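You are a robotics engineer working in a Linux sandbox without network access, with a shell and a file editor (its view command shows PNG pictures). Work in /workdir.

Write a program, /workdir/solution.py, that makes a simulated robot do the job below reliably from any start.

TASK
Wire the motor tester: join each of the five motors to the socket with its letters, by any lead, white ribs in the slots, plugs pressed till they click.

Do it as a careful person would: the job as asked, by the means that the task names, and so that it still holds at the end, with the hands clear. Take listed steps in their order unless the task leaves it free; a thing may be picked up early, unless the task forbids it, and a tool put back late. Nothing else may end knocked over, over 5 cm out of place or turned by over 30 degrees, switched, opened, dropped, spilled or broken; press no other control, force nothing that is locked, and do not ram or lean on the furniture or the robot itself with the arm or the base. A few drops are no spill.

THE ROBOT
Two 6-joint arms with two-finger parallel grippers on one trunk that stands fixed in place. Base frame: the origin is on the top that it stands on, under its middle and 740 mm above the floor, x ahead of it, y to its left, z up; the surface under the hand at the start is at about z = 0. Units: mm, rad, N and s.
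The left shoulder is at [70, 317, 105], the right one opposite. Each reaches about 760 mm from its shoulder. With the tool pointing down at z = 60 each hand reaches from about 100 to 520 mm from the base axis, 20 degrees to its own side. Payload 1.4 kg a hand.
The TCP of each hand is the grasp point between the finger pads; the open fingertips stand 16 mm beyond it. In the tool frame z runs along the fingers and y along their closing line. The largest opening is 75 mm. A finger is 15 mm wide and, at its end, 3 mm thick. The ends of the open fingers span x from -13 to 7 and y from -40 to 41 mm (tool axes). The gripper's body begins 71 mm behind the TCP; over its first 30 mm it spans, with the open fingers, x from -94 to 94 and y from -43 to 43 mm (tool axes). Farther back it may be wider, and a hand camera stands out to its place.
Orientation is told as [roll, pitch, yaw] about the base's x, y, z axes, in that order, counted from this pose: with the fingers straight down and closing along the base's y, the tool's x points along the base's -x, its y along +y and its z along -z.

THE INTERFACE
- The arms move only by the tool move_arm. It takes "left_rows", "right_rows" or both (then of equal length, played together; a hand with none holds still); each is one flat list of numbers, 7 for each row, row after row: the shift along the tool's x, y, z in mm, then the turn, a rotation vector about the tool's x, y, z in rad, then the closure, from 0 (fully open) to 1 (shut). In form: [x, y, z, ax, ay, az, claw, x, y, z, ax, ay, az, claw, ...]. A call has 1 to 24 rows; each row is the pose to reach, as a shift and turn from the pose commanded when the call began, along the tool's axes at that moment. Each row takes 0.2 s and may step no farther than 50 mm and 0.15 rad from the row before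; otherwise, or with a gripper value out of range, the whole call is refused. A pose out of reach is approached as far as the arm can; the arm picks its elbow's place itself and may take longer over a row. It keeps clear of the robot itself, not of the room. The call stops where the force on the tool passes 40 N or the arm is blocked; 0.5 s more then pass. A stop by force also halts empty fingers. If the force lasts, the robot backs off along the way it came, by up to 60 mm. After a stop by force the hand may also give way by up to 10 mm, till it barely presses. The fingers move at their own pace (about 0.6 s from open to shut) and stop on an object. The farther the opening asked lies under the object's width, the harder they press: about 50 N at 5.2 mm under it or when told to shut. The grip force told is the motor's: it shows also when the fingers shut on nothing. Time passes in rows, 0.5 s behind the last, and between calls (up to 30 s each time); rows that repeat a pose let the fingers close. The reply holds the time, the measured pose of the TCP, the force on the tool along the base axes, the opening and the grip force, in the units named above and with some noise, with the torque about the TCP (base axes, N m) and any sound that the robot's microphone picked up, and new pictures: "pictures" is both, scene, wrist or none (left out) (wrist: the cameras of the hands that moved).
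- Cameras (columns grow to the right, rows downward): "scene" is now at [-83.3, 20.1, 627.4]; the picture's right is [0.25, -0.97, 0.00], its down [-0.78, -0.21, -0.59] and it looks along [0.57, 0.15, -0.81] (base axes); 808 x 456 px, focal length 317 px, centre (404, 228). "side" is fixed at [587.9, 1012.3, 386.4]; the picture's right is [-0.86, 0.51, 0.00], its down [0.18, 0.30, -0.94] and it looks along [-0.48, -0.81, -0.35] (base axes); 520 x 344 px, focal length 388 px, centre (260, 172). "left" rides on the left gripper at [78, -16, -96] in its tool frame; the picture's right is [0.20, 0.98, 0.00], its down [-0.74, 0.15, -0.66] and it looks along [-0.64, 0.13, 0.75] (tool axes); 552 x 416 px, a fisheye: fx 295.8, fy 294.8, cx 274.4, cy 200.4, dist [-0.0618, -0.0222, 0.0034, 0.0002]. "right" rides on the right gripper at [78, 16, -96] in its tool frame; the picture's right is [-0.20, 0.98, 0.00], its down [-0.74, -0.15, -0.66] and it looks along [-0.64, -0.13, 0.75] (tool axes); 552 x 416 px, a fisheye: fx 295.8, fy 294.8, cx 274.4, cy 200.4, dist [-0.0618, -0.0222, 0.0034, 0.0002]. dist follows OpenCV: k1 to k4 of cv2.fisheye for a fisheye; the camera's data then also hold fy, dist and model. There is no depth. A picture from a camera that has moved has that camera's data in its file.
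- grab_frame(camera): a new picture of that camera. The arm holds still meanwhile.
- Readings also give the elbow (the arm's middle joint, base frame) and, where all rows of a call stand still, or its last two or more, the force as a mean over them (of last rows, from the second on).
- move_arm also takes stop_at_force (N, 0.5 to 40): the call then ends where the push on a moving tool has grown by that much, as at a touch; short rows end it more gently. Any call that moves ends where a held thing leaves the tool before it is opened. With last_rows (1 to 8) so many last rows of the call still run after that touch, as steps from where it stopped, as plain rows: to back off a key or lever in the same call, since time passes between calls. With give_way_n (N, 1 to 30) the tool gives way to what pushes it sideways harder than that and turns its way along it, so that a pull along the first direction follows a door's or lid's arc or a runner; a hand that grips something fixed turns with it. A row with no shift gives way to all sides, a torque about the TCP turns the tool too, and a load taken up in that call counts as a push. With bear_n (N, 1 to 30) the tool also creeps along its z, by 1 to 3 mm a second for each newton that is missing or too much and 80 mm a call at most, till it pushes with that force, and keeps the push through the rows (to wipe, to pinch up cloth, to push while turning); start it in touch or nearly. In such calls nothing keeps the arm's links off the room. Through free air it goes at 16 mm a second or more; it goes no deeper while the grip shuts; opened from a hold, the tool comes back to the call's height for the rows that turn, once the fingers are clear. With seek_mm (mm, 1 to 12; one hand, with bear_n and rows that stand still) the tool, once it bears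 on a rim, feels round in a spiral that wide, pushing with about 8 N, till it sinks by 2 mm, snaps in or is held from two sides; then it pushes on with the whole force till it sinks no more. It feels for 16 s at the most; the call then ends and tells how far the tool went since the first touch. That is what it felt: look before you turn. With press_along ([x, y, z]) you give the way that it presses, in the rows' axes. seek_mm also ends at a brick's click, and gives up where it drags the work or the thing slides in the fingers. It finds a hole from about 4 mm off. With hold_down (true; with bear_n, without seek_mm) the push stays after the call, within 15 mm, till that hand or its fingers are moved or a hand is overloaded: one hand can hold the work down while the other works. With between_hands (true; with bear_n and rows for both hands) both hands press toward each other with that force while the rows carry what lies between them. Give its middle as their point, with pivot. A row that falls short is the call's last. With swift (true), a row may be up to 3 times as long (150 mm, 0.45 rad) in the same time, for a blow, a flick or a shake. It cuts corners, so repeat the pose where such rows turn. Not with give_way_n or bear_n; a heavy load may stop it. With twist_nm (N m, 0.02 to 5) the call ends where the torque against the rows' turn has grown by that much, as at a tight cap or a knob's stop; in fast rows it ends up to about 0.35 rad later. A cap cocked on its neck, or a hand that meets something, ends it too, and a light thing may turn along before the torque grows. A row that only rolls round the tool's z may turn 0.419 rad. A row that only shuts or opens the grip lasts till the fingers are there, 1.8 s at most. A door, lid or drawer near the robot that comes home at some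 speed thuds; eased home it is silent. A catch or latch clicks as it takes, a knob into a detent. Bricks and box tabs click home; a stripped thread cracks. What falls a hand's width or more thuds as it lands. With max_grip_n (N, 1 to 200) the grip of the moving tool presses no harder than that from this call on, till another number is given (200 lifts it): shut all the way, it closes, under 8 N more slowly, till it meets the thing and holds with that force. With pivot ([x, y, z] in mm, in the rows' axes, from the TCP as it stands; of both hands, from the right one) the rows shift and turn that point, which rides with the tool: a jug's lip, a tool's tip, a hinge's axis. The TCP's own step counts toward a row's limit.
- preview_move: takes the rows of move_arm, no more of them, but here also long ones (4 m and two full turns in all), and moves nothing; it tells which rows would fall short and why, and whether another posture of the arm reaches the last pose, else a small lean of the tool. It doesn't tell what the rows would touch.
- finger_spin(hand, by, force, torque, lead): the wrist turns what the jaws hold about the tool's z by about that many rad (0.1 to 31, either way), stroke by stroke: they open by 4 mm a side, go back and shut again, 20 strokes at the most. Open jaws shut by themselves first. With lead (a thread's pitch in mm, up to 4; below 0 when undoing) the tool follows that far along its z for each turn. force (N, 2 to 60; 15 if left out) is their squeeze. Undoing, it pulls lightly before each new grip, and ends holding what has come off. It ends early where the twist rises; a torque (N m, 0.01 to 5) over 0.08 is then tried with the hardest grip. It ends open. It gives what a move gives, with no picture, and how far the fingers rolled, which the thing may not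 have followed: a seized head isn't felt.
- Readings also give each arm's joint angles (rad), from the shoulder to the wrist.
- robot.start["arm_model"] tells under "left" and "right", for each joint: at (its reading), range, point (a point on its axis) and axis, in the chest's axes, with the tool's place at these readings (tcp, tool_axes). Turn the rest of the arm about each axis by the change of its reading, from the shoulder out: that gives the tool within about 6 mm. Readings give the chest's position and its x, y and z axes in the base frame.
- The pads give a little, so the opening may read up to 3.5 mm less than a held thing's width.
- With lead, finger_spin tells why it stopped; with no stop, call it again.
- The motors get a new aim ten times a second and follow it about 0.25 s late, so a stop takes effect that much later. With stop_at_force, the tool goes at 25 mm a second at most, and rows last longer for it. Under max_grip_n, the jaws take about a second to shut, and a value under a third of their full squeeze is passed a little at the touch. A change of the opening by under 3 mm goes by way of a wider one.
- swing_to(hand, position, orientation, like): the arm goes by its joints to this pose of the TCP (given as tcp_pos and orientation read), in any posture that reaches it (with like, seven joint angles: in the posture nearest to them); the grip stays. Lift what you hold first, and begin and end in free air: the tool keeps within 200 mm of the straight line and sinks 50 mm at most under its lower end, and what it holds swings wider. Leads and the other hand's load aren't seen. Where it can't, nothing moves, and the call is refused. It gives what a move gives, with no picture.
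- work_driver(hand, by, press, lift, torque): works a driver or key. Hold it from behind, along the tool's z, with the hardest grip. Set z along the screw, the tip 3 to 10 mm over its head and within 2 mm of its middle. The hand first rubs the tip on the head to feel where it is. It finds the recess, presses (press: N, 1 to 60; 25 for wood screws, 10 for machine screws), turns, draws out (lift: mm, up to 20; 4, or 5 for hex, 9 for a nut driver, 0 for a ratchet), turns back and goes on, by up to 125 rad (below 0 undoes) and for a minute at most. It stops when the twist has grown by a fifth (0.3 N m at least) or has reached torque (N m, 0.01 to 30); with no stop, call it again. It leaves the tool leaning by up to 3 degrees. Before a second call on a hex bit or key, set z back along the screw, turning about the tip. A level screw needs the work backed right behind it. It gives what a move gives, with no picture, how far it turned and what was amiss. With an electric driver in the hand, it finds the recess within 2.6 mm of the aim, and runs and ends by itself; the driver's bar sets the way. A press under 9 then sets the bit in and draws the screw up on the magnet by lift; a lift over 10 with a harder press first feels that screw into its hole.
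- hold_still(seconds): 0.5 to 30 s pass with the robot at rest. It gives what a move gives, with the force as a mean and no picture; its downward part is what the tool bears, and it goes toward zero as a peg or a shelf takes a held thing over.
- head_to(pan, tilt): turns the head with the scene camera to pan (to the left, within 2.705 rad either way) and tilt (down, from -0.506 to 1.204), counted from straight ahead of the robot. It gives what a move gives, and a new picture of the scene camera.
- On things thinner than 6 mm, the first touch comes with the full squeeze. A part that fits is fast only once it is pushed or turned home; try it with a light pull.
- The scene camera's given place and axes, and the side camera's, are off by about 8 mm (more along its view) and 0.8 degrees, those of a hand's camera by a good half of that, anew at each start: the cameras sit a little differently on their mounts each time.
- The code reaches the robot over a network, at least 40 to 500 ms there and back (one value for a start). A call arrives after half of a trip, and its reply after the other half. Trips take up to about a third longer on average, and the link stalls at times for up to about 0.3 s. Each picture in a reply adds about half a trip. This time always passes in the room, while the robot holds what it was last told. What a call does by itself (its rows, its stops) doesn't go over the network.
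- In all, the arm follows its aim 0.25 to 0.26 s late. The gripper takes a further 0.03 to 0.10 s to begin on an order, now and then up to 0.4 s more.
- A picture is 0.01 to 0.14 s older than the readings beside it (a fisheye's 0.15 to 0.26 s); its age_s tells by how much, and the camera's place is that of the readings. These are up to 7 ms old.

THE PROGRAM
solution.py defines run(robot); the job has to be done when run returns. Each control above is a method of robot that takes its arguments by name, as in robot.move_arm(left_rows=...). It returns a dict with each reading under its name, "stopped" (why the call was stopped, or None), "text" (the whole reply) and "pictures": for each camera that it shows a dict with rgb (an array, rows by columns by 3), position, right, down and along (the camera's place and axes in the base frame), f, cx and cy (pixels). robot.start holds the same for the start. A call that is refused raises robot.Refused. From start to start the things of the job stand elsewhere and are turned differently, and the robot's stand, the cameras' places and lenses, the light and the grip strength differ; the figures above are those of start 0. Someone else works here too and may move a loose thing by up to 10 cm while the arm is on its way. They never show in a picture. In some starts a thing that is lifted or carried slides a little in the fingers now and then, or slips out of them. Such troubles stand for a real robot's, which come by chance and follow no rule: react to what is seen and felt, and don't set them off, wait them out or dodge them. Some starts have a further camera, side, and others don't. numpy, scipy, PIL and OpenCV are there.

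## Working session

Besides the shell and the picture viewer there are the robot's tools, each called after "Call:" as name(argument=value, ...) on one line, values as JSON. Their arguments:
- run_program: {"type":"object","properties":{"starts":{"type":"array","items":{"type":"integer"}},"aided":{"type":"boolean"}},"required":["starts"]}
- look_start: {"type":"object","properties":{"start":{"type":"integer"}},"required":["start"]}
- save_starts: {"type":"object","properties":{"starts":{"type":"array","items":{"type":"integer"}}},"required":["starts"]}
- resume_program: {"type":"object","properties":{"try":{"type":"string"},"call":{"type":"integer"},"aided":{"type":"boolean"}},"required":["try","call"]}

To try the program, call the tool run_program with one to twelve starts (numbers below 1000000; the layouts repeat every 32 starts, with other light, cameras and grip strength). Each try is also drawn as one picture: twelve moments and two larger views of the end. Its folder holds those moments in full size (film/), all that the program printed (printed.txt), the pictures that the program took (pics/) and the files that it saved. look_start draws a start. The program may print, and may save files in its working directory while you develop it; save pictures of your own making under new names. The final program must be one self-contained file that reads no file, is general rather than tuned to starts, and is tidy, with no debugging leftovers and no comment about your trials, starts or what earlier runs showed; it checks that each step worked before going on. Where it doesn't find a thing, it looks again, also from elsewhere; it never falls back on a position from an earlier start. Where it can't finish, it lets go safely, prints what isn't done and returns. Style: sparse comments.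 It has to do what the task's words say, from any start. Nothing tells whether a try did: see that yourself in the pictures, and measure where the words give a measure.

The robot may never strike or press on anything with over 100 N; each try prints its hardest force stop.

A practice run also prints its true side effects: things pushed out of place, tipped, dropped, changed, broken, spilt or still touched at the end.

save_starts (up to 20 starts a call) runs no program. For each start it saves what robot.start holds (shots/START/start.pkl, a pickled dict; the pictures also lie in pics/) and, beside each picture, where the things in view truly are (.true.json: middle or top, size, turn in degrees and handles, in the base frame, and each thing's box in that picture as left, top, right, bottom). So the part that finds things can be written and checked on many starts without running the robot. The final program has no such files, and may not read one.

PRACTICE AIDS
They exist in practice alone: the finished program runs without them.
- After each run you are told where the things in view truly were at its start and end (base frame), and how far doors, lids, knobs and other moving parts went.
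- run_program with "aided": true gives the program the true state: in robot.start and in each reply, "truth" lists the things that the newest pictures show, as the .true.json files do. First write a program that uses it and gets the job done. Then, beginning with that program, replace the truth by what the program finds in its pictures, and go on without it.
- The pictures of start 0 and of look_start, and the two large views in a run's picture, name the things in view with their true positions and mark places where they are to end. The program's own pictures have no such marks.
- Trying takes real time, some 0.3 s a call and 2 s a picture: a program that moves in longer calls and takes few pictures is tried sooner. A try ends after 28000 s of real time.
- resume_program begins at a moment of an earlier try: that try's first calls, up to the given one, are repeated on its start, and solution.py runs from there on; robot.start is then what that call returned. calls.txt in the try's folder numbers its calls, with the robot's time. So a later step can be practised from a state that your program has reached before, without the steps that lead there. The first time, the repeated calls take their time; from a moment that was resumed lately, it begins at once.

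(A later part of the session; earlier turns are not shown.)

```bash
cd /workdir && sed -n 480,960p solution.py
```

```text
    def plug_match(self, colour, P):
        """0..1: how well the picture shows a plug of this colour with the pose P."""
        X, S = self.X @ P, 3
        U = project(self.cam, apply(X, np.concatenate(PLUG + [RELIEF])))
        low, high = np.maximum(U.min(0) - 6, 0).astype(int), np.minimum(U.max(0) + 7, self.image.shape[1::-1]).astype(int)
        if (high - low).min() < 8:
            return 0.0

        def mask(outlines):
            m = np.zeros(((high - low) * S)[::-1], np.uint8)
            for U in outlines:
                cv2.fillConvexPoly(m, np.int32(((U - low + 0.5) * S - 0.5) * 16), 255, shift=4)
            return cv2.resize(m, tuple(high - low), interpolation=cv2.INTER_AREA) / 255.0
        body, rib, relief = (mask(hull(self.cam, apply(X, V))[1] for V in parts) for parts in (PLUG, [RIB], [RELIEF]))
        rib *= -X[:3, 0] @ apply(X, RIB[0]) > 0
        if X[:3, 2] @ apply(X, [0, 0, -16]) > 0:
            body *= 1 - relief
        relief *= 1 - body
        shown = 1 - mask(h[1] for h in self.hidden)
        box = slice(low[1], high[1]), slice(low[0], high[0])
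        like, want = self.like(colour)[box] * shown, body * (1 - rib) * shown
        near = cv2.dilate(np.uint8(body > 0.5), np.ones((9, 9), np.uint8))
        light = self.image[box].max(-1) / self.bench[0]
        cable = (light < 0.4) & (like < 0.5)
        weight = (near + 2 * cv2.dilate(rib, np.ones((3, 3)))) * np.minimum(np.clip(light / 0.08 - 1, 0.2, 1), 1 - 0.5 * cable)
        overlap = (np.minimum(like, want) * weight).sum() / ((np.maximum(like, want) * weight).sum() + 20)
        return overlap * (0.85 + 0.15 * (((light < 0.42) * relief * shown).sum() + 2) / ((relief * shown).sum() + 4))

    def rib_evidence(self, colour, P):
        """Above 0 if the white rib shows where the pose P has it, below 0 if it should and doesn't."""
        X = self.X @ P
        facing = -X[:3, 0] @ unit(apply(X, [6.3, 0, -5]))
        U = project(self.cam, apply(X, [[[6.3, y, z] for z in np.linspace(-13, 3, 9)] for y in (0, -4.6, 4.6)]))
        shown = np.all([outside(h, U[0]) > 1 for h in self.hidden] + [np.ones(9, bool)], 0)
        if facing < 0.15 or shown.sum() < 4:
            return 0.0
        I = sample(self.image, U)[:, shown]
        pale = I.min(-1) / (I.max(-1) + 4)
        brighter = I[0].min(-1) > I[1:].min((0, 2)) + 4
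        return min(1, (facing - 0.15) / 0.25) * (np.mean(np.clip((pale[0] - pale[1:].min(0)) / 0.25, 0, 1) * brighter) - 0.5)


def fit_plug(views, colour, place, x, prior, reaches=(6, 3, 2, 2)):
    """Fit x so that a plug with the pose place(x) lies on its edges in the views. Gives x and how well it matches.

    The first view counts as exact; the others may be off by a pixel or two.
    """
    n = len(x)
    x = np.r_[x, np.zeros(2 * len(views) - 1)]

    def poses(x):
        P = place(x[:n])
        return [P] + [shifted(P, v.C[:3, :2] @ d) for v, d in zip(views[1:], x[n + 1:].reshape(-1, 2))]
    for reach in reaches:
        edges = [v.plug_edges(colour, P, reach) for v, P in zip(views, poses(x))]
        count = sum(len(e) for e in edges)
        if count < 10:
            return x[:n], 0.0

        def residual(x):
            gaps = [((v.pixels(apply(P, e[:, :3])) - e[:, 5:7]) * e[:, 3:5]).sum(1) + x[n] * e[:, 7]
                    for v, P, e in zip(views, poses(x), edges)]
            return np.concatenate(gaps + [prior(x[:n]), x[n:n + 1] * 3, x[n + 1:] * 1.5])
        x = gauss_newton(residual, x, count, 0.25 * reach, 2)[0]
    matches, ribs = zip(*[(v.plug_match(colour, P), v.rib_evidence(colour, P)) for v, P in zip(views, poses(x))])
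    return x[:n], np.mean(matches) + 0.12 * np.mean(ribs) + 0.05 * max(0, *ribs)


SKIN = np.concatenate([V[:8] + t * (V[8:] - V[:8]) for V in PLUG[:2] for t in (0, 0.33, 0.67, 1)])


def height_over_support(P):
    points = apply(P, SKIN)
    return (points[:, 2] - support(points, 2)).min()


def slid(view, P, height):
    """The pose P moved along the line of sight to this height."""
    d = P[:3, 3] - view.C[:3, 3]
    return shifted(P, d * (height - P[2, 3]) / d[2])


def refit_plug(views, colour, P, stiffness=(0.02, 0.02, 0.02, 2, 2, 2), contact=0.6, reaches=(6, 3, 2, 2), afloat=0.0):
    """The best pose near P. Pictures tell distance poorly, so the plug is drawn toward what it would lie on."""
    floor = support(apply(P, SKIN), 2) + afloat

    def prior(x):
        gap = (apply(P @ twist(x), SKIN)[:, 2] - floor).min()
        return np.r_[x * stiffness, contact * 8 * np.tanh(gap / 8) if gap > 0 else contact * gap]
    x, match = fit_plug(views, colour, lambda x: P @ twist(x), np.zeros(6), prior, reaches)
    P = P @ twist(x)
    return P, match - 0.4 * max(0, P[2, 2] - 0.25)


def rolled(P, angle):
    return P @ pose(rot([0, 0, angle]))


def guess_plug(view, colour, p):
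    """A few poses, with different axes, that suit the patch at p."""
    guesses = [pose(rot([0, 0, yaw]) @ rot([0, dip, 0]) @ axes(UP, [1, 0, 0]) @ rot([0, 0, roll]), p)
               for yaw in rad(np.arange(0, 360, 20)) for dip in rad([0, 30, 60]) for roll in rad([0, 90])]
    guesses = [slid(view, P, P[2, 3] - np.clip(height_over_support(P), -14, 9)) for P in guesses]
    guesses.sort(key=lambda P: -view.plug_match(colour, P))
    guesses = guesses[:6] + [P @ pose(rot([np.pi, 0, 0])) for P in guesses[:2]]
    fits = sorted((refit_plug([view], colour, P, reaches=(6, 3, 2)) for P in guesses), key=lambda f: -f[1])
    return distinct_axes(fits)


def distinct_axes(fits):
    kept = []
    for P, match in fits:
        if match > fits[0][1] - 0.12 and all(P[:3, 2] @ Q[:3, 2] < np.cos(rad(18)) for Q in kept):
            kept.append(P)
    return kept[:3]


def identify_plug(views, colour, guesses):
    """Poses near these, with any roll, and how well each matches the views; the best first."""
    fits = [refit_plug(views, colour, P, reaches=(7, 4, 2)) for P in guesses] if len(views) > 1 else [(P, 0) for P in guesses]
    fits = sorted(fits, key=lambda f: -f[1])[:2]
    fits = [refit_plug(views, colour, rolled(P, roll), reaches=(4, 2, 2))
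            for k, (P, _) in enumerate(fits) for roll in rad(np.arange(0, 360, 90 if k else 45))]
    return sorted(fits, key=lambda f: -f[1])


def plain_to_see(views, colour, fits):
    """Whether the best of these fits has its rib in sight and no rival."""
    P, match = fits[0]
    rival = max([m for Q, m in fits if norm(rotvec(P[:3, :3].T @ Q[:3, :3])) > rad(40)], default=0)
    return match > max(0.7, rival + 0.04) and max(v.rib_evidence(colour, P) for v in views) > 0.2


class Hold:
    """How a plug sits between the fingers: its middle, its swing about the closing line, and its roll in quarter turns."""
    HINGES = np.array([[2.5, 0.0, -15.3], [4.2, 0.0, -15.3]] * 2)
    SLIDE = np.array([2.0, 0.0, -2.5])

    def __init__(self, middle, swing, roll):
        self.middle, self.swing, self.roll = np.array(middle, float), swing, roll
        self.pose = pose(rot([0, swing, 0]) @ rot([0, 0, roll * np.pi / 2]), middle)
        self.nose = apply(self.pose, [0, 0, 16])
        self.tip = self.middle + rot([0, swing, 0]) @ [(5.7, 6.9, 4.1, 6.9)[roll], 0, 16]
        self.width = 12.6 if roll % 2 else 16.1

    @classmethod
    def by_tail(cls, swing, roll, depth=4.0):
        """The hold from which the plug turns upright into the middle of the pads."""
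        side = np.clip(swing / rad(30), -1, 1)
        return cls([2 * max(side, 0) - 1, 0, depth] - rot([0, swing, 0]) @ (cls.HINGES[roll] * [side, 0, 1]), swing, roll)

    def nearby(self, slides=(0, -4, 4), swings=(0,)):
        """Holds into which this one may have slipped."""
        return [Hold(self.swung(self.swing + s).middle + [d, 0, 0], self.swing + s, self.roll) for d in slides for s in swings]

    def tilted(self, turns):
        """Holds with the nose where it is, and the swing greater by these turns."""
        return [Hold(self.nose - rot([0, self.swing + t, 0]) @ [0, 0, 16], self.swing + t, self.roll) for t in turns]

    def at_range(self, eye, distance):
        """The hold that looks like this one from the eye, with the nose at this distance."""
        return Hold(self.middle - self.nose + eye + distance * unit(self.nose - eye), self.swing, self.roll)

    def swung(self, swing):
        """The hold after a push on the nose: the plug turns about its tail, and slides a little."""
        turn = swing - self.swing
        hinge = self.middle + rot([0, self.swing, 0]) @ self.HINGES[self.roll]
        return Hold(hinge + rot([0, turn, 0]) @ (self.middle - hinge) + min(turn, 0) * self.SLIDE, swing, self.roll)

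    def tamped(self):
        """The hold after the upright plug is pushed up into the middle of the pads."""
        return Hold(self.middle + max(0, self.middle[2] - 20) * np.array([0.15, 0, -1]), self.swing, self.roll)


def fit_hold(view, colour, guesses):
    """The best hold near any of these, from a view in the tool's frame, and how well it matches.

    A plug that lies across the line of sight hardly shows its swing, so there the guess counts for more.
    """
    fits = []
    for g in guesses:
        stiffness = [0.05, 1.5, 2.0, 80 if g.swing > rad(35) else 8, 10, 10]

        def place(x):
            R = rot([0, g.swing + x[3], 0]) @ rot([x[4], 0, 0]) @ rot([0, 0, g.roll * np.pi / 2 + x[5]])
            return pose(R, (g.middle - 12 * g.pose[:3, 2]) * [1, 0, 1] + x[:3] + 12 * R[:, 2])
        x, match = fit_plug([view], colour, place, np.zeros(6), lambda x: x * stiffness)
        swing = g.swing + x[3]
        fits.append((Hold(apply(place(x), [0, 0, 16]) - rot([0, swing, 0]) @ [0, 0, 16], swing, g.roll), match))
    return max(fits, key=lambda f: f[1] - 0.12 * abs(f[0].swing - guesses[0].swing))


# ---------------------------------------------------------------- the arm
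JOINTS = [0, 1, 3, 4, 5, 6]
FRICTION = np.array([5.0, 9.0, 10.0, 7.0, 7.0, 7.0]) / 1000
STIFFNESS = np.array([80.0, 80, 80, 10, 10, 10]) * 1000
MASSES = [(1, 0.8), (1, 0.4), (2, 0.5), (2, 0.4), (3, 0.4), (5, 0.9)]
AHEAD = np.array([0, 0.45, 1.26, 1.45, np.pi / 2, 0])
LEAST_BEND, MOST_RECLINE = 0.6, 0.9


class Chain:
    """The left arm's kinematics as its motors read them, in the base frame."""

    def __init__(self, start):
        model, chest = start['arm_model']['left'], np.array(start['chest position'], float)
        self.zero, self.range, self.points, self.axes = (np.array(model[k], float)[JOINTS] for k in ('at', 'range', 'point', 'axis'))
        self.points += chest
        self.axes /= norm(self.axes, axis=1, keepdims=True)
        self.tool = pose(axes(np.array(model['tool_axes'][0]), model['tool_axes'][2]), chest + model['tcp'])

    def links(self, q):
        M, A, P = np.eye(4), [], []
        for axis, point, angle in zip(self.axes, self.points, q - self.zero):
            A.append(M[:3, :3] @ axis)
            P.append(M[:3, :3] @ point + M[:3, 3])
            R = rot(axis * angle)
            M = M @ pose(R, point - R @ point)
        return M @ self.tool, np.array(A), np.array(P)

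    def forward(self, q):
        return self.links(q)[0]

    def inverse(self, G, q):
        """Joint angles near q that give G, whatever the joints' ranges; None if there are none."""
        for _ in range(40):
            M, A, P = self.links(q)
            miss = np.r_[(G[:3, 3] - M[:3, 3]) / 200, rotvec(G[:3, :3] @ M[:3, :3].T)]
            if np.abs(miss).max() < 1e-4:
                return q
            J = np.vstack([np.cross(A, M[:3, 3] - P).T / 200, A.T])
            step = np.linalg.solve(J.T @ J + 1e-4 * np.eye(6), J.T @ miss)
            q = q + step * min(1, 0.5 / np.abs(step).max())
        return None

    def seed(self, G):
        """Joint angles to start the search for G from."""
        out = np.arctan2(*(G[:3, 3] - self.points[0])[1::-1])
        return np.array([-out, 0.2, 1.9, 1.2, np.pi / 2, (np.arctan2(G[1, 0], G[0, 0]) - out) % (2 * np.pi) - np.pi])

    def room(self, q):
        """How much nearer (mm) the hand may come to its own arm and that arm's foot."""
        M, _, (base, shoulder, elbow, *_) = self.links(q)
        lens, bracket, palm = apply(M, [[78, -16, -96], [55, -16, -120], [-30, 0, -50]])
        foot = base * [1, 1, 0]
        return min(norm(lens - shoulder) - 70, from_segment(bracket, shoulder, elbow) - 84,
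                   from_segment(palm, foot, foot + 105 * UP) - 129, from_segment(palm, foot + [0, -60, 40], foot + [0, 60, 40]) - 118)

    def slack(self, q):
        """Distance of the joints from their nearest stop, from a nearly straight elbow and from leaning far back."""
        return min((q - self.range[:, 0]).min(), (self.range[:, 1] - q).min(), q[..., 2].min() - LEAST_BEND,
                   q[..., 1].min() + MOST_RECLINE)

    def load(self, q):
        """Rough torque of the arm's own weight at each joint."""
        M, A, P = self.links(q)
        centres = [(P[1] + P[2]) / 2, P[2], (P[2] + P[3]) / 2, P[3], P[4], apply(M, [0, 0, -110])]
        levers = np.array(centres)[:, None] - P
        weights = np.array([[m * (k <= last) for k in range(6)] for last, m in MASSES]) * 9.81e-3
        return (weights * (levers[..., 0] * A[:, 1] - levers[..., 1] * A[:, 0])).sum(0)


class Calibration:
    """Where the tool and its camera truly are, fitted to the hand camera's views of the tester.

    Unknowns: the base's pose, the joints' offsets, their sag under load and the camera's mount.
    """
    MEAN = np.r_[0, 0, 0, 0, -0.018, 0, np.zeros(6), 0.001, 0.003, 0.007, 0.015, np.zeros(6)]
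    SPREAD = np.r_[20, 12, 5, 0.008, 0.008, 0.03, 0.01, 0.015, 0.025, 0.07, 0.035, 0.035,
                   0.0005, 0.002, 0.005, 0.006, 0.8, 0.8, 0.8, 0.007, 0.007, 0.007]
    SCATTER = np.diag(np.repeat([0.5, 0.0025], 3) ** 2)

    def __init__(self, chain, board, mount):
        self.chain, self.board, self.first_mount, self.views = chain, board, mount, []
        self.adopt(np.zeros(len(self.MEAN)))

    def unpack(self, x):
        mount = self.first_mount @ pose(rot(x[19:22]))
        return inv(self.board) @ twist(x[:6]), x[6:12], np.r_[0, x[12:16], 0], shifted(mount, x[16:19])

    def adopt(self, x):
        self.x = x
        self.base, self.offsets, self.sag, self.mount = self.unpack(x)
        self.zeroing = (self.chain.forward(AHEAD) - inv(self.base) @ self.tool(AHEAD))[:3, 3] * [1, 1, 0]

    def tool(self, q):
        return self.base @ self.chain.forward(q + self.offsets + self.sag * self.chain.load(q))

    def joints(self, G):
        G = inv(self.base) @ G
        true = self.chain.inverse(G, self.chain.seed(G))
        return None if true is None else true - self.offsets - self.sag * self.chain.load(true - self.offsets)

    def postures(self, G):
        """The angles for G as they are read and as the joints truly take them; None if there are none.

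        They differ, for the readings are shifted so as to agree with the tool's place straight ahead of the arm.
        """
        q = self.joints(G)
        true = None if q is None else self.chain.inverse(shifted(inv(self.base) @ G, self.zeroing), q + self.offsets)
        return None if true is None else np.array([q, true])

    def add(self, q, X, information):
        values, vectors = np.linalg.eigh(information @ np.linalg.inv(np.eye(6) + self.SCATTER @ information))
        self.views.append((q, self.chain.load(q), inv(X), (vectors * np.sqrt(np.maximum(values, 0))).T))
        self.views = self.views[:8] + self.views[8:][-24:]

        def residual(x):
            base, offsets, sag, mount = self.unpack(x)
            misses = [root @ untwist(inv(base @ self.chain.forward(q + offsets + sag * load) @ mount) @ seen)
                      for q, load, seen, root in self.views]
            return np.r_[np.ravel(misses), (x - self.MEAN) / self.SPREAD]
        few = len(self.views) < 5
        self.adopt(gauss_newton(residual, self.x, 6 * len(self.views), 30 if few else 3, 4 if few else 1)[0])


class Blocked(Exception):
    """The arm was stopped or could not get where it was sent."""


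class Arm:
    def __init__(self, robot, board):
        self.robot, self.chain, self.clicks, self.pops = robot, Chain(robot.start), 0, 0
        self.read(robot.start)
        self.command, self.claw = self.q, 1 - min(self.width, 75) / 75
        self.lag = np.array([-FRICTION, FRICTION])
        mount = inv(self.chain.forward(self.q)) @ camera_pose(robot.start['pictures']['left'])
        self.calibration = Calibration(self.chain, board, mount)
        self.synchronise()

    def read(self, reply):
        R = Rotation.from_euler('xyz', reply['left_orientation']).as_matrix() @ np.diag([-1.0, 1, -1])
        q = np.array(reply['left_joint angles'])[JOINTS]
        exact = self.chain.inverse(pose(R, reply['left_tcp_pos']), q)
        self.q = q if exact is None else exact
        self.width, self.reply = reply['left_grip_width'], reply
        self.picture = reply['pictures'].get('left')
        self.clicks += str(reply.get('heard')).count('snap')
        self.pops += str(reply.get('heard')).count('pop')

    def synchronise(self):
        """Make the commanded pose, from which rows count, the one that was last read."""
        self.command, out = self.q, unit((self.chain.forward(self.q)[:3, 3] - self.chain.points[0]) * [1, 1, 0])
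        for shift in (0 * UP, 5 * (UP + out), 20 * (UP + out), 50 * UP):
            G = shifted(self.chain.forward(self.q), shift)
            q = self.chain.inverse(G, self.q)
            try:
                self.read(self.robot.swing_to(hand='left', position=G[:3, 3].tolist(), orientation=self.reply['left_orientation'],
                                              like=self.reply['left_joint angles']))
                self.command = self.q if q is None else q
                return
            except self.robot.Refused:
                continue

    @property
    def tool(self):
        return self.calibration.tool(self.q)

    @property
    def foot(self):
        return apply(self.calibration.base, self.chain.points[0]) * [1, 1, 0]

    def angles(self, G):
        q = self.calibration.joints(G)
        if q is None:
            raise Blocked('out of reach')
        return q

    def slack(self, G):
        """How far (rad) the arm is from its limits with the tool at G; below 0 if it can't get there."""
        Q = self.calibration.postures(G)
        return -1 if Q is None or self.chain.room(Q[0]) < 0 else self.chain.slack(Q)

    def reaches(self, G, slack=0.03):
        return self.slack(G) > slack

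    def eased(self, G):
        """A pose near G that the arm can take."""
        for _ in range(40):
            Q, out = self.calibration.postures(G), unit((G[:3, 3] - self.foot) * [1, 1, 0])
            wrist = (apply(G, [0, 0, -200]) - self.foot) @ out
            if wrist < 40 or wrist < 300 and (Q is None or Q[:, 1].min() < -0.6):
                G = shifted(G, 10 * out)
                continue
            if Q is None or Q[:, 2].min() < LEAST_BEND + 0.04:
                G = pose(rot(np.cross(out, UP) * 0.08) @ G[:3, :3], G[:3, 3] - 6 * out)
                continue
            over, room = Q[:, 3].max() - self.chain.range[3, 1], self.chain.room(Q[0])
            if over > -0.035:
                outward, sideways = min(0.6 * over + 0.03, 0.15), np.cross(UP, G[:3, 2]) @ out
                G = pose(rot(outward * (np.cross(out, UP) + 4 * sideways * out)) @ G[:3, :3], G[:3, 3])
            elif room < 4:
                G = shifted(G, out * (8 - room))
            else:
                break
        return G

    def follow(self, path, width=None, look=False, rest=0, **options):
        """Run through these joint angles."""
        if width is not None:
            self.claw = 1 - min(width, 75) / 75
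        path = list(path) + [path[-1]] * (rest + 2 * look)
        while path:
            part, path = path[:24], path[24:]
            back = inv(self.chain.forward(self.command))
            rows = [float(v) for q in part for v in (*untwist(back @ self.chain.forward(q)), self.claw)]
            try:
                self.read(self.robot.move_arm(left_rows=rows, pictures='wrist' if look and not path else 'none', **options))
            except self.robot.Refused as refusal:
                raise Blocked(refusal)
            self.command = part[-1]
            if self.reply['stopped'] or 'out of reach' in self.reply['text']:
                stopped, picture = self.reply['stopped'], self.picture
                short = norm((self.chain.forward(self.q) - self.chain.forward(self.command))[:3, 3])
                self.synchronise()
                self.picture = picture
                if stopped or short > 18:
                    raise Blocked(stopped or 'out of reach')

    def between(self, a, b, step=35.0, turn=0.13):
        """Joint angles from a to b, close enough to each other to be rows."""
        n = 1
        while True:
            path = [a + (b - a) * k / n for k in range(n + 1)]
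            poses = [self.chain.forward(q) for q in path]
            moves = np.array([untwist(inv(u) @ v) for u, v in zip(poses, poses[1:])])
            over = max(norm(moves[:, :3], axis=1).max() / step, norm(moves[:, 3:], axis=1).max() / turn)
            if over <= 1:
                return path[1:]
            n = max(n + 1, int(n * over))

    def aim(self, q, start, force):
        """The command that brings the soft joints from `start` to rest at q, with the fingertips exerting this force."""
        M, A, P = self.chain.links(q + self.calibration.offsets)
        torque = np.cross(A, apply(M, [0, 0, 30]) - P) @ (force @ self.calibration.base[:3, :3])
        rising = np.clip((q - start) / 0.003 + 0.5, 0, 1)
        return self.within(q + (1 - rising) * self.lag[0] + rising * self.lag[1] + torque / STIFFNESS)

    def within(self, q):
        return np.clip(q, self.chain.range[:, 0] + 0.004, self.chain.range[:, 1] - 0.004)

    def go(self, poses, step=35.0, turn=0.13, forces=None, free=True, **options):
        """Move through these poses of the tool; step and turn, per row, may be given for each of them.

        A move that ends in free air tells how far each joint trails its command.
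        """
        path, last, n, ways = [self.command], self.q, len(poses), np.zeros(6)
        for G, force, s, t in zip(poses, np.zeros((n, 3)) if forces is None else forces, *np.broadcast_arrays(step, turn, range(n))[:2]):
            q = self.angles(G)
            if norm(q - self.within(q)) > 0.1:
                raise Blocked('out of reach')
            path += self.between(path[-1], self.aim(q, last, force), s, t)
            last, ways = q, q - last
        self.follow(path[1:], **options)
        if free and forces is None:
            for k, sign in enumerate((-1, 1)):
                lag = sign * np.clip(sign * (self.command - self.q), 0.3 * FRICTION, 4 * FRICTION)
                self.lag[k] = np.where(sign * ways > 0.002, lag, self.lag[k])

    def settle(self, G, tolerance, free=True):
        for _ in range(2):
            if norm(apply(self.tool, [0, 0, 12]) - apply(G, [0, 0, 12])) > tolerance:
                self.go([G], step=5, free=free)

    def creep(self, G, lag=None):
        """Come down to G with each joint turning the same way every time, and look; gives how far the joints trail."""
        q, above = self.angles(G), self.angles(shifted(G, 7 * UP))
        way = np.where(q > above - 0.002, 1, -1)
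        end = q + (np.where(way > 0, self.lag[1], self.lag[0]) if lag is None else lag)
        back = end - way * (np.maximum(np.abs(q - above), 0.01) + 2.2 * FRICTION)
        self.follow(self.between(self.command, self.within(back), 12) + self.between(self.within(back), self.within(end), 5), look=True)
        return self.command - self.q if lag is None else (self.command - self.q + lag) / 2

    def sink(self, depth, **options):
        """Lower the command by this much."""
        q, below = self.angles(self.tool), self.angles(shifted(self.tool, -depth * UP))
        self.follow(self.between(self.command, self.within(self.command + below - q), 4), **options)

    def lifted(self, G, height):
        """Joint angles that have the tool about over G, at this height at least."""
```

```bash
cd /workdir && sed -n 960,1420p solution.py
```

```text
        """Joint angles that have the tool about over G, at this height at least."""
        return self.within(self.angles(self.eased(shifted(G, UP * max(0, height - G[2, 3])))))

    def route(self, G, height):
        """Poses that lead up from here, across at this height, and to above G."""
        a, b, tool = self.lifted(self.tool, height), self.lifted(G, height), self.calibration.tool
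        n = int(np.abs(b - a).max() / 0.45) + 1
        return [tool(q) for q in [a] + [self.lifted(tool(a + (b - a) * k / n), height) for k in range(1, n)] + [b]]

    def travel(self, G, height, **options):
        poses = self.route(G, height)
        self.go(poses + [G], step=[45] * len(poses) + [25], turn=0.14, **options)

    def grip(self, width, **options):
        self.follow([self.command], width=width, rest=1, **options)


# ---------------------------------------------------------------- planning
SOCKET_AXES = axes(np.array([-1.0, 0, 0]), -UP)
WALLS = {side: (np.array([63, side * 161.3, 46]), np.array([0, -side, 0.0])) for side in (1, -1)}
LEDGE = 9.5
FINGERTIP = np.array([6.5, 0, 16])
LEAD_REACH = 270.0
SWINGS = rad(np.arange(-110, 101, 5))
Grasp = namedtuple('Grasp', 'cost tool hold skew')


def fingertips(width):
    """Points on the fingers' last 18 mm."""
    return np.array([[x, side * (width / 2 + y), z] for side in (-1, 1)
                     for z, back, thick in ((16, -4.6, 2.8), (7, -13, 4.4), (-2, -21, 5.9))
                     for x in np.linspace(6.5, back, 3) for y in (0, thick)])


def hand(width):
    """Points on the rest of the hand and its camera."""
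    heel = [(-30, -10, 9), (-36, -17, 11), (-43, -25, 14), (-50, -30, 16), (-56, -35, 18), (-66, -39, 20), (-75, -43, 21), (-94, -49, 24)]
    front = [(x, z, thick) for x in (6.5, -15) for z, thick in ((-11, 9), (-21, 13), (-33, 17), (-49, 24))]
    fingers = [[x, side * (width / 2 + y), z] for side in (-1, 1) for x, z, thick in heel + front for y in (0, thick / 2, thick)]
    palm = [[x, y, -71] for x in np.linspace(-94, 8, 8) for y in np.linspace(-43, 43, 7)]
    body = [[x, y, z] for x in (-94, -43, 8) for y in (-43, 0, 43) for z in (-90, -115, -150, -190)]
    camera = [[x, y, z] for x in (40, 72, 96) for y in (-29, -5) for z in (-94, -120)]
    return np.array(fingers + palm + body + camera, float)


def seated_pose(socket, depth=10.0):
    return pose(SOCKET_AXES, SOCKETS[socket] + (16 - depth) * UP)


class Planner:
    def __init__(self, arm, seated, sightings):
        self.arm, self.seated, self.sightings, self.tried = arm, seated, sightings, []

    def clearance(self, P, more=()):
        """Least distance of these points from the tester, the seated plugs, the arm's foot and the mast."""
        plugs = [[SOCKETS[s] - (6.3, 8, 0), SOCKETS[s] + (6.3, 8, 22)] for s in self.seated]
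        plugs += [[SOCKETS[s] - (8, 8, -22), SOCKETS[s] + (8, 8, 38)] for s in self.seated]
        solids = np.array([*SOLIDS, *plugs, *more])
        d = np.maximum(solids[:, 0] - P[:, None], P[:, None] - solids[:, 1])
        gaps = [(norm(np.maximum(d, 0), axis=-1) + np.minimum(d.max(-1), 0)).min(), P[:, 2].min()]
        mast = self.arm.calibration.base[:3, 3]
        for centre, radius, top in ((self.arm.foot, 45, 130), (mast, 54, 55), (mast, 34, 600)):
            gaps.append(np.maximum(norm(P[:, :2] - centre[:2], axis=1) - radius, P[:, 2] - top).min())
        return min(gaps)

    def crowding(self, G, width):
        """0 where the hand has ample room, over 1 where it would touch something."""
        P = apply(G, hand(width))
        sign = np.minimum(P[:, 0] - 140 - 0.55 * P[:, 2], 310 - np.abs(P[:, 1])).max()
        return max(0, 1.1 - self.clearance(P) / 12) + np.clip(sign / 60, 0, 0.5)

    def tangle(self, G):
        """0..1: how deep the hand reaches in among the leads that are plugged in."""
        P, depth = apply(G, hand(16)), 0.0
        for colour in set(self.seated.values()):
            ends = [SOCKETS[s][:2] for s, c in self.seated.items() if c == colour]
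            gap = norm(P[:, None, :2] - np.linspace(ends[0], ends[-1], 8), axis=-1).min(1)
            depth = max(depth, (np.clip((45 - gap) / 30, 0, 1) * np.clip((185 - P[:, 2]) / 60, 0, 1)).max())
        return depth

    def jostle(self, G, p):
        """0..1: how surely a finger would land on a loose plug beside the one at p."""
        others = np.array([o[:2] for places in self.sightings.values() for o in places if norm((o - p)[:2]) > 13]).reshape(-1, 1, 2)
        return np.clip((15 - norm(apply(G, fingertips(26))[:, :2] - others, axis=-1).min(initial=15)) / 7, 0, 1)

    def swings(self, socket, roll):
        """The swings at which a plug held with this roll can be pressed into the socket."""
        good = []
        for swing in rad(np.arange(-24, 25, 4)):
            hold = Hold.by_tail(swing, roll, 8)
            poses = [seated_pose(socket, d) @ inv(hold.pose) for d in (-15, 10, 28)]
            if all(self.arm.reaches(G) for G in poses) and self.crowding(poses[1], 24) < 0.8:
                good.append(swing)
        return good

    def pivot(self, hold, goal, side):
        """Tool poses that turn the plug against the end motor's side, and the hold to expect; None if there are none.

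        The tool rises with the nose on the wall till the fingertips touch that too, and leans over till the swing is right.
        """
        point, inward = WALLS[side]

        def touching(lean):
            R = leaning(inward, lean)
            return pose(R, point + 5 * np.tan(min(lean, 0)) * inward - R @ FINGERTIP)

        def needed_lean(swing):
            x, _, z = hold.swung(swing).tamped().tip - FINGERTIP
            return np.arctan2(-x, z)
        goal = next((s for s in goal + rad(np.arange(0, 40, 2))
                     if needed_lean(s) < rad(35) and self.arm.reaches(touching(needed_lean(s)), 0.05)), None)
        if goal is None or goal > hold.swing:
            return None
        last = needed_lean(goal)
        first = min(np.clip(rad(56) - hold.swing, rad(-16), rad(10)), last)
        stop = touching(first)
        reach = max(0, (apply(stop, hold.tip) - point) @ inward)
        rise = min(2 + reach * np.tan(np.clip(hold.swing + first - rad(8), 0, 1.4)), apply(stop, hold.tip)[2] - 17, 30)
        arc = [shifted(stop, (u - 1) * rise * UP + (u ** 2.2 - 1) * reach * inward) for u in (0, 0.35, 0.7, 1)]
        return arc, [touching(lean) for lean in np.linspace(first, last, int((last - first) / 0.2) + 2)[1:]], hold.swung(goal).tamped()

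    def vault(self, hold, goal, anchor):
        """Tool poses that carry the plug's tail over its nose, which rests against an empty socket's front; None if there are none."""
        options = []
        for socket, lean in itertools.product(set(SOCKETS) - set(self.seated), rad([22, 16, 8, 0])):
            foot, arc = SOCKETS[socket] - [6.8, 0, 11.3], []
            for share in np.linspace(0, 1, 5):
                R = leaning([-1, 0], lean - share * (lean + goal))
                nose = apply(pose(R) @ hold.swung(hold.swing + share * (goal - hold.swing)).pose, np.concatenate(PLUG[1:]))
                nose = nose[np.concatenate(PLUG[1:])[:, 2] > 15]
                arc.append(pose(R, foot - [nose[:, 0].max(), 0, nose[:, 2].min()]))
            span = 0 if anchor is None else norm((foot - anchor)[:2])
            if span < LEAD_REACH and all(self.arm.reaches(G, 0.02) for G in (arc[0], shifted(arc[0], [-5, 0, 14]), arc[-1])):
                cost = span / 300 - 2 * lean + (socket[0] == 'motor') + self.tangle(arc[0]) + self.crowding(arc[0], 16)
                options.append((cost, arc))
        return min(options, key=lambda o: o[0], default=[None, None])[1]

    def grasp_pose(self, P, swing, roll, skew):
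        """(tool pose, hold, cost) for a plug with the pose P, or None. The fingers turn the plug by the skew as they shut."""
        closing = P[:3, :3] @ rot([0, 0, -roll * np.pi / 2])[:, 1]
        turn = min(rad([0, 4, -4, 8, -8]), key=lambda t: max(0.15, abs((rot(P[:3, 2] * t) @ closing)[2])) + 0.2 * abs(t))
        G = P @ pose(rot([0, 0, turn])) @ inv(Hold.by_tail(swing, roll).pose)
        if -G[2, 2] < np.cos(rad(45)):
            return None
        middle, G = apply(inv(G), P[:3, 3]), pose(rot(skew * UP) @ G[:3, :3], G[:3, 3])
        tips = apply(G, np.r_[fingertips(24), fingertips(16)])
        for lift in np.arange(max(0, 0.2 - tips[:, 2].min()), 9, 0.5):
            if self.clearance(tips - lift * G[:3, 2]) > 0.1:
                return shifted(G, -lift * G[:3, 2]), Hold(middle + [0, 0, lift], swing, roll), max(0, lift - 4) / 3
        return None

    def grasp(self, P, roll, swings, turned_from=None, skews=(0, 10, -10, 20, -20), along=0):
        """The best way to take the plug with one of these swings, or None. At a small swing the palm would push on its lead."""
        found, best = [], None
        for swing, skew in itertools.product(swings, rad(skews)):
            option = self.grasp_pose(shifted(P, along * P[:3, 2]), swing, roll, skew)
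            if option:
                G, hold, cost = option
                steep = max(0, np.arccos(-G[2, 2]) - rad(20))
                awkward = min(2 * max(0, rad(65 if swing > 0 else 45) - abs(swing)), 1.2) + 0.8 * max(0, abs(swing) - rad(65))
                awkward += 3 * max(0, -swing - rad(55)) + (roll % 2) * (0.4 + 9 * max(0, swing - rad(85)) + 5 * skew ** 2)
                failed = sum(np.exp(-norm(untwist(inv(F) @ G) / np.repeat([25, 0.3], 3))) for F in self.tried)
                cost += awkward + 1.5 * steep + 6 * skew ** 2 + failed
                turn = 0 if turned_from is None else norm(rotvec(turned_from[:3, :3].T @ G[:3, :3]))
                found.append(Grasp(cost + 1.5 * turn, G, hold, skew))
        for option in sorted(found, key=lambda g: g.cost):
            if best and option.cost > best.cost:
                break
            G = option.tool
            crowding = self.crowding(G, 26)
            cost = option.cost + crowding + 3 * max(0, crowding - 0.7) + self.tangle(G) + 1.5 * self.jostle(G, P[:3, 3])
            if crowding < 1 and not (best and cost > best.cost):
                slack = min(self.arm.slack(G) - 0.03, self.arm.slack(shifted(G, 30 * way_out(G))))
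                cost += 10 * max(0, 0.06 - slack)
                if slack > 0 and not (best and cost > best.cost):
                    best = option._replace(cost=cost)
        return best

    def choose(self, P, socket, anchor, relaying):
        """The best grasp, or None. `relaying` is the cost of one after which the plug can only be laid down elsewhere."""
        options = []
        for roll in range(4):
            upright = self.swings(socket, roll)
            detours = np.full(len(SWINGS), float(relaying))
            if upright:
                if self.vault(Hold.by_tail(rad(-55), roll), middle_swing(upright), anchor):
                    detours[SWINGS > rad(-71)] = -0.3 if roll % 2 else 0.6
                detours[SWINGS > min(upright)] = 0
                detours += 0.1 * max(0, 5 - len(upright))
            for detour in set(detours):
                grasp = self.grasp(P, roll, SWINGS[detours == detour])
                options += [grasp._replace(cost=grasp.cost + detour)] if grasp else []
        return min(options, key=lambda g: g.cost, default=None)

    def rough_grasp(self, P):
        """A grasp anywhere from the plug's nose to the root of its lead, which serves only to carry it; or None."""
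        options = []
        for along, roll in itertools.product((0, 10, -12, 22, -24), range(4)):
            grasp = self.grasp(P, roll, SWINGS[::3], skews=(0, 20, -20, 40, -40), along=along)
            if grasp:
                hold = Hold(grasp.hold.middle - along * grasp.hold.pose[:3, 2], grasp.hold.swing, roll)
                options.append(grasp._replace(cost=grasp.cost + abs(along) / 30, hold=hold))
        return min(options, key=lambda g: g.cost, default=None)

    def lookout(self, p, towards):
        """A tool pose from which the camera sees the point p aslant, from the side `towards` as nearly as may be."""
        mount, points = self.arm.calibration.mount, np.r_[fingertips(70), hand(70)]

        def plain_cost(G):
            sight, (x, y, z) = apply(G, mount[:3, 3]) - p, apply(inv(G @ mount), p)
            aside, high = abs(np.arctan2(x, z)), -np.arctan2(y, z)
            off = 0.1 * aside + max(0, aside - 0.5) + max(0, high - 0.48) + max(0, 0.05 + min(aside, 0.2) - high)
            return norm(sight) / 80 + 5 * off - 3 * unit(sight) @ towards
        poses = [pose(leaning(h, 0), p + height * UP + back * h + side * np.cross(UP, h))
                 for h in map(heading, rad(np.arange(0, 360, 15))) for side in (0, -70, 70)
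                 for height, back in ((70, 40), (100, 50), (70, 0), (100, 10), (100, -20), (130, -20))]
        least, best = np.inf, None
        for G in sorted(poses, key=plain_cost):
            if plain_cost(G) > least:
                break
            G = self.arm.eased(G)
            if self.arm.reaches(G, 0.02) and self.clearance(apply(G, points)) > 20:
                line = p + np.linspace(0.08, 0.6, 14)[:, None] * (apply(G, mount[:3, 3]) - p)
                cost = plain_cost(G) + max(0, 2 - self.clearance(line) / 3) + 2 * self.tangle(G) + 2 * self.crowding(G, 70)
                if cost < least:
                    least, best = cost, G
        return best

    def resting_place(self, hold, anchor, avoid):
        """A tool pose that lays the held plug down across the line to the arm's foot, where it can be taken from either side."""
        here, options = self.arm.tool, []
        side = 1 if hold.swing > rad(20 if hold.roll == 2 else -20) else -1
        lean = side * np.clip(np.pi / 2 - side * hold.swing, rad(-20), rad(22 if side > 0 else 33))
        for x in range(-160, 101, 20):
            for y in range(-320, 321, 20):
                p = np.array([x, y, 0.0])
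                span = 200 if anchor is None else norm((p - anchor)[:2])
                if span > LEAD_REACH or abs(y) < 205 and x > -140 and abs(x) > 10:
                    continue
                inward = np.arctan2(*(self.arm.foot - p)[1::-1])
                for turn in rad(90 + 15 * side) * np.array([-1, 1]):
                    h = heading(inward + turn)
                    natural = here[:3, 0] * side if anchor is None else unit((p - anchor) * [1, 1, 0])
                    near = min([norm((p - o)[:2]) for o in avoid] + [60])
                    cost = (norm((p - here[:3, 3])[:2]) / 200 - side * h @ natural + max(0, 190 - span) / 60
                            + (60 - near) / 15 + 0.7 * (abs(y) < 205) + 1.0 * (abs(y) < 205 and x > -140) + max(0, x - 20) / 80)
                    options.append((cost, p, h))
        for _, p, h in sorted(options, key=lambda o: o[0])[:300]:
            R = leaning(h, lean)
            G = pose(R, p - R @ hold.middle)
            P = apply(G, np.r_[fingertips(24), apply(hold.pose, np.concatenate(PLUG))])
            G = shifted(G, UP * (0.5 - (P[:, 2] - support(P)).min()))
            if G[2, 3] < 55 and self.crowding(G, 26) < 0.3 and self.arm.reaches(G) and self.arm.reaches(shifted(G, 40 * UP), 0.01):
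                return G
        return None


def way_out(G):
    """The steepest way up from a grasp along which neither finger meets the plug."""
    return unit(UP - G[2, 1] * G[:3, 1])


def fits(swing, swings, degrees=5):
    return min(abs(swing - s) for s in swings) < rad(degrees)


def middle_swing(swings):
    """The swing nearest to straight that leaves some room to both sides."""
    low, high = min(swings) + rad(6), max(swings) - rad(6)
    return np.clip(rad(2), low, high) if low < high else (low + high) / 2


# ---------------------------------------------------------------- the job
LIGHT_GRIP, FIRM_GRIP = 5, 40
CLEAR_HEIGHT = 195.0
PATIENCE = 40
SURVEY = [((-45, 80, 150), 180), ((-45, -100, 150), 160), ((-70, -260, 140), 130), ((-70, 260, 140), 215), ((-20, 0, 130), 180)]
SEARCH = [((-10, 270, 150), 270), ((-10, -270, 150), 90), ((-110, 300, 150), 200), ((-110, -300, 150), 140), ((-45, 0, 190), 180),
          ((90, 110, 190), 200), ((90, -110, 190), 160), ((-150, 200, 150), 270), ((-150, -200, 150), 90)]
THROWS = [(-85, 258, 0), (-85, 255, 70), (-70, 285, 25), (-120, 225, 35), (-30, 280, 0), (-100, 270, 50)]
SWEEPS = [(0, 16, 0), None, (0, -26, 0), None, (0, 26, 0), (20, 0, 0), (-20, 0, 0)]
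LANDING = np.array([-25.0, 245, 8])
END_SOCKETS = {1: ('motor', 0), -1: ('motor', 4)}


class Failed(Exception):
    """A step did not work; the plug has to be looked for again."""


class Awkward(Failed):
    """The loose plug can't be taken as it lies."""


class Wiring:
    def __init__(self, robot):
        self.robot, self.marks = robot, landmarks({})
        self.seated, self.sightings, self.bench = {}, {colour: [] for colour in HUES}, None
        self.laid, self.pressed, self.throws = [], [], dict.fromkeys(HUES, 0)
        self.hold, self.carried, self.setbacks = None, None, 0
        self.find_tester()
        self.plan = Planner(self.arm, self.seated, self.sightings)
        self.calibrate()

    # ---- seeing
    def find_tester(self):
        """Place the tester roughly by the head's camera; where the arm hides it, the arm goes aside first."""
        score, board = search_board(self.robot.start['pictures']['scene'], self.marks)
        arm = self.arm = Arm(self.robot, board)
        pan, tilt = self.robot.start['head pan, tilt']
        if score < 1.4:
            arm.travel(arm.eased(inv(board) @ pose(leaning([-1, -1], 0), (170, 560, 200))), 200)
        for turn in (0, 0.25, 0.5, -0.2):
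            if score < (1.0 if turn else 1.4):
                picture = self.robot.head_to(pan=pan + turn, tilt=tilt)['pictures']['scene']
                score, board = max((score, board), search_board(picture, self.marks), key=lambda b: b[0])
        if score < 0.35:
            raise Failed('the tester is not in sight')
        arm.calibration = Calibration(arm.chain, board, arm.calibration.mount)

    def visit(self, place, angle, **options):
        G = self.arm.eased(pose(leaning(heading(rad(angle)), 0), place))
        self.arm.travel(G, CLEAR_HEIGHT if self.seated else 145, look=True, **options)

    def calibrate(self):
        """Look over the tester and the leads; fit the camera's mount and the arm's errors, and read the letters."""
        arm, c, shots, fixes = self.arm, self.arm.calibration, [], []
        for place, angle in SURVEY:
            self.visit(place, angle, width=30)
            shots.append((arm.q, arm.picture))
        colours = [b for b in (bench_colour(p['rgb']) for _, p in shots) if b is not None]
        self.bench = np.median(colours, 0)
        X, share = fit_fingers(arm.picture, np.max([p['rgb'] for _, p in shots], 0), inv(c.mount), arm.width, self.bench)
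        if share > 0.5:
            c.first_mount = c.mount = inv(X)
        for k in [0, 1, 4, 2, 3] + list(range(5, 5 + len(SEARCH))):
            if k >= len(shots):
                self.visit(*SEARCH[(k - 1) % len(SEARCH)])
                shots.append((arm.q, arm.picture))
            q, picture = shots[k]
            X = inv(c.tool(q) @ c.mount)
            fix = catch_board(picture, X, self.marks) if len(fixes) < 2 else track_board(picture, X, self.marks, 12, (6, 0.03))
            if fix and fix[2] >= (6 if fixes or k > 4 else 10):
                c.add(q, *fix[:2])
                fixes.append((picture, fix[0]))
            self.names = read_names(fixes) if k >= 3 and k != 4 and len(fixes) >= 3 else None
            if self.names:
                break
        else:
            raise Failed("the tester's letters can't be read")
        self.marks = landmarks(self.names)
        for q, picture in shots:
            self.note(View(picture, c.tool(q) @ c.mount, self.bench, finger_hulls(picture, inv(c.mount), arm.width)))

    def sockets_of(self, colour):
        return [s for s, c in self.seated.items() if c == colour]

    def anchor(self, colour):
        return next((SOCKETS[s] for s in self.sockets_of(colour)), None)

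    def note(self, view):
        """Remember where loose plugs show in this view, and forget the places that it shows empty."""
        eye = view.C[:3, 3]
        for colour, places in self.sightings.items():
            taken = view.pixels(np.array([seated_pose(s)[:3, 3] + 5 * UP for s in self.sockets_of(colour)]).reshape(-1, 3))
            if len(taken) == 2:
                places.clear()
                continue
            found = [p for p in view.patches(colour) if abs(p[0]) < 300 and abs(p[1]) < 440 and p[1] > self.arm.foot[1] - 490
                     and not (norm(taken - view.pixels(p), axis=1) < 14 * view.cam['f'] / norm(p - eye)).any()]
            kept = [o for o in places if all(norm(o - p) > 24 for p in found) and not (view.shows(o) and norm(o - eye) < 330)]
            places[:] = found + kept

    def view(self, held=False, touching=False):
        """The last picture, placed by the tester where that shows; with the tool's pose by the same reckoning."""
        arm, c = self.arm, self.arm.calibration
        C = arm.tool @ c.mount
        fix = track_board(arm.picture, inv(C), self.marks, 4, (1.5, 0.008)) or track_board(arm.picture, inv(C), self.marks, 9, (4, 0.02))
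        if fix and fix[2] >= 4 and not touching:
            c.add(arm.q, *fix[:2])
        self.seen_tool = inv(fix[0]) @ inv(c.mount) if fix else arm.tool
        if not touching:
            self.correction = arm.tool @ inv(self.seen_tool)
        view = View(arm.picture, arm.tool @ c.mount, self.bench, finger_hulls(arm.picture, inv(c.mount), arm.width))
        if not held:
            self.note(view)
        return view

    def see_hold(self, colour, guesses):
        """How the plug sits in the fingers in the last picture."""
        arm = self.arm
        if not 10 < arm.width < 17.5:
            raise Failed(f'the fingers stand {arm.width} mm apart')
        mount = arm.calibration.mount
        view = View(arm.picture, mount, self.bench, finger_hulls(arm.picture, inv(mount), arm.width, (-1,)))
        hold, match = fit_hold(view, colour, guesses)
        if match < 0.6:
            wider = fit_hold(view, colour, guesses[0].nearby((0, -7, 7), (0, -0.4, 0.4, 0.8)))
            hold, match = wider if wider[1] > match + 0.12 else (hold if match > 0.45 else guesses[0], match)
        if match < 0.2:
            raise Failed('no plug shows between the fingers')
        self.hold, self.carried = hold, colour
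        return hold

    def examine(self, colour, p):
        """(pose, views) of the loose plugs of this colour about p, from close by and from more sides till the rib shows."""
        arm, views, guesses = self.arm, [], []
        outward = np.sign(p[1]) if p[0] > -60 else np.sign(arm.foot[1] - p[1])
        towards = first = unit([-1, 0.3 * outward, 0]) if p[0] > -60 else unit(arm.foot - p * [1, 1, 0])
        if self.sockets_of(colour) and abs(p[1]) > 140:
            outward = -np.sign(p[1])
            towards = first = unit([-0.3, -outward, 0])
        for look in range(3):
            G = self.plan.lookout(p, towards)
            if G is None:
                break
            near = norm((G - arm.tool)[:2, 3]) < 60 and G[:3, 0] @ arm.tool[:3, 0] > 0.85 or not self.seated
            arm.travel(G, max(G[2, 3] + 30, 120) if near else CLEAR_HEIGHT, width=70, look=True)
            self.sightings[colour] = [o for o in self.sightings[colour] if norm(o - p) > 30]
            before = list(self.sightings[colour])
            view = self.view()
            spots = [o for o in self.sightings[colour] if not any(o is b for b in before) and norm(o - p) < (45 if views else 130)]
            spots = sorted(spots, key=lambda o: norm(o - p))[:1 if views else 2]
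            if not spots and not views:
                break
            views = [view] + views if spots else views
            found = [identify_plug(views, colour, guess_plug(view, colour, o) + guesses) for o in spots]
            sure = [(f[0][0], views) for f in found if plain_to_see(views, colour, f)]
            if sure:
                return sure
            if found:
                P, match = found[0][0]
                p, guesses = P[:3, 3], distinct_axes(found[0])
            if match < 0.3:
                break
            if look == 2 and match > 0.5:
                return [(P, views)]
            if match < 0.6:
                views, guesses = views[1:], []
            towards = rot([0, 0, -outward * rad((70, -70, 0)[look])]) @ first
            if views and abs(P[2, 0]) < 0.8 and all(unit(v.C[:3, 3] - p) @ P[:3, 0] < 0.3 for v in views):
                towards = unit(P[:3, 0] * [1, 1, 0])
        self.sightings[colour] = [o for o in self.sightings[colour] if norm(o - p) > 30]
        return []

    def find(self, colour, anchor):
        """Loose plugs of this colour: first where they were last seen, then anywhere."""
        centre = anchor if anchor is not None else np.mean(self.sightings[colour] or [np.zeros(3)], 0)
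        for place in [None] + sorted(SEARCH, key=lambda s: norm((s[0] - centre)[:2])):
            if place:
                self.visit(*place, width=70)
                self.view()
            for _ in range(3):
                likely = [p for p in self.sightings[colour] if anchor is None or norm(p - anchor) < 380]
                found = likely and self.examine(colour, likely[0])
                if found:
                    return found
        raise Failed(f'no loose {colour} plug is in sight')

    def rise(self, view, socket):
        """How far (mm) the plug in this socket stands above its seat, and how well it matches."""
        P, colour = seated_pose(socket), self.seated[socket]
```

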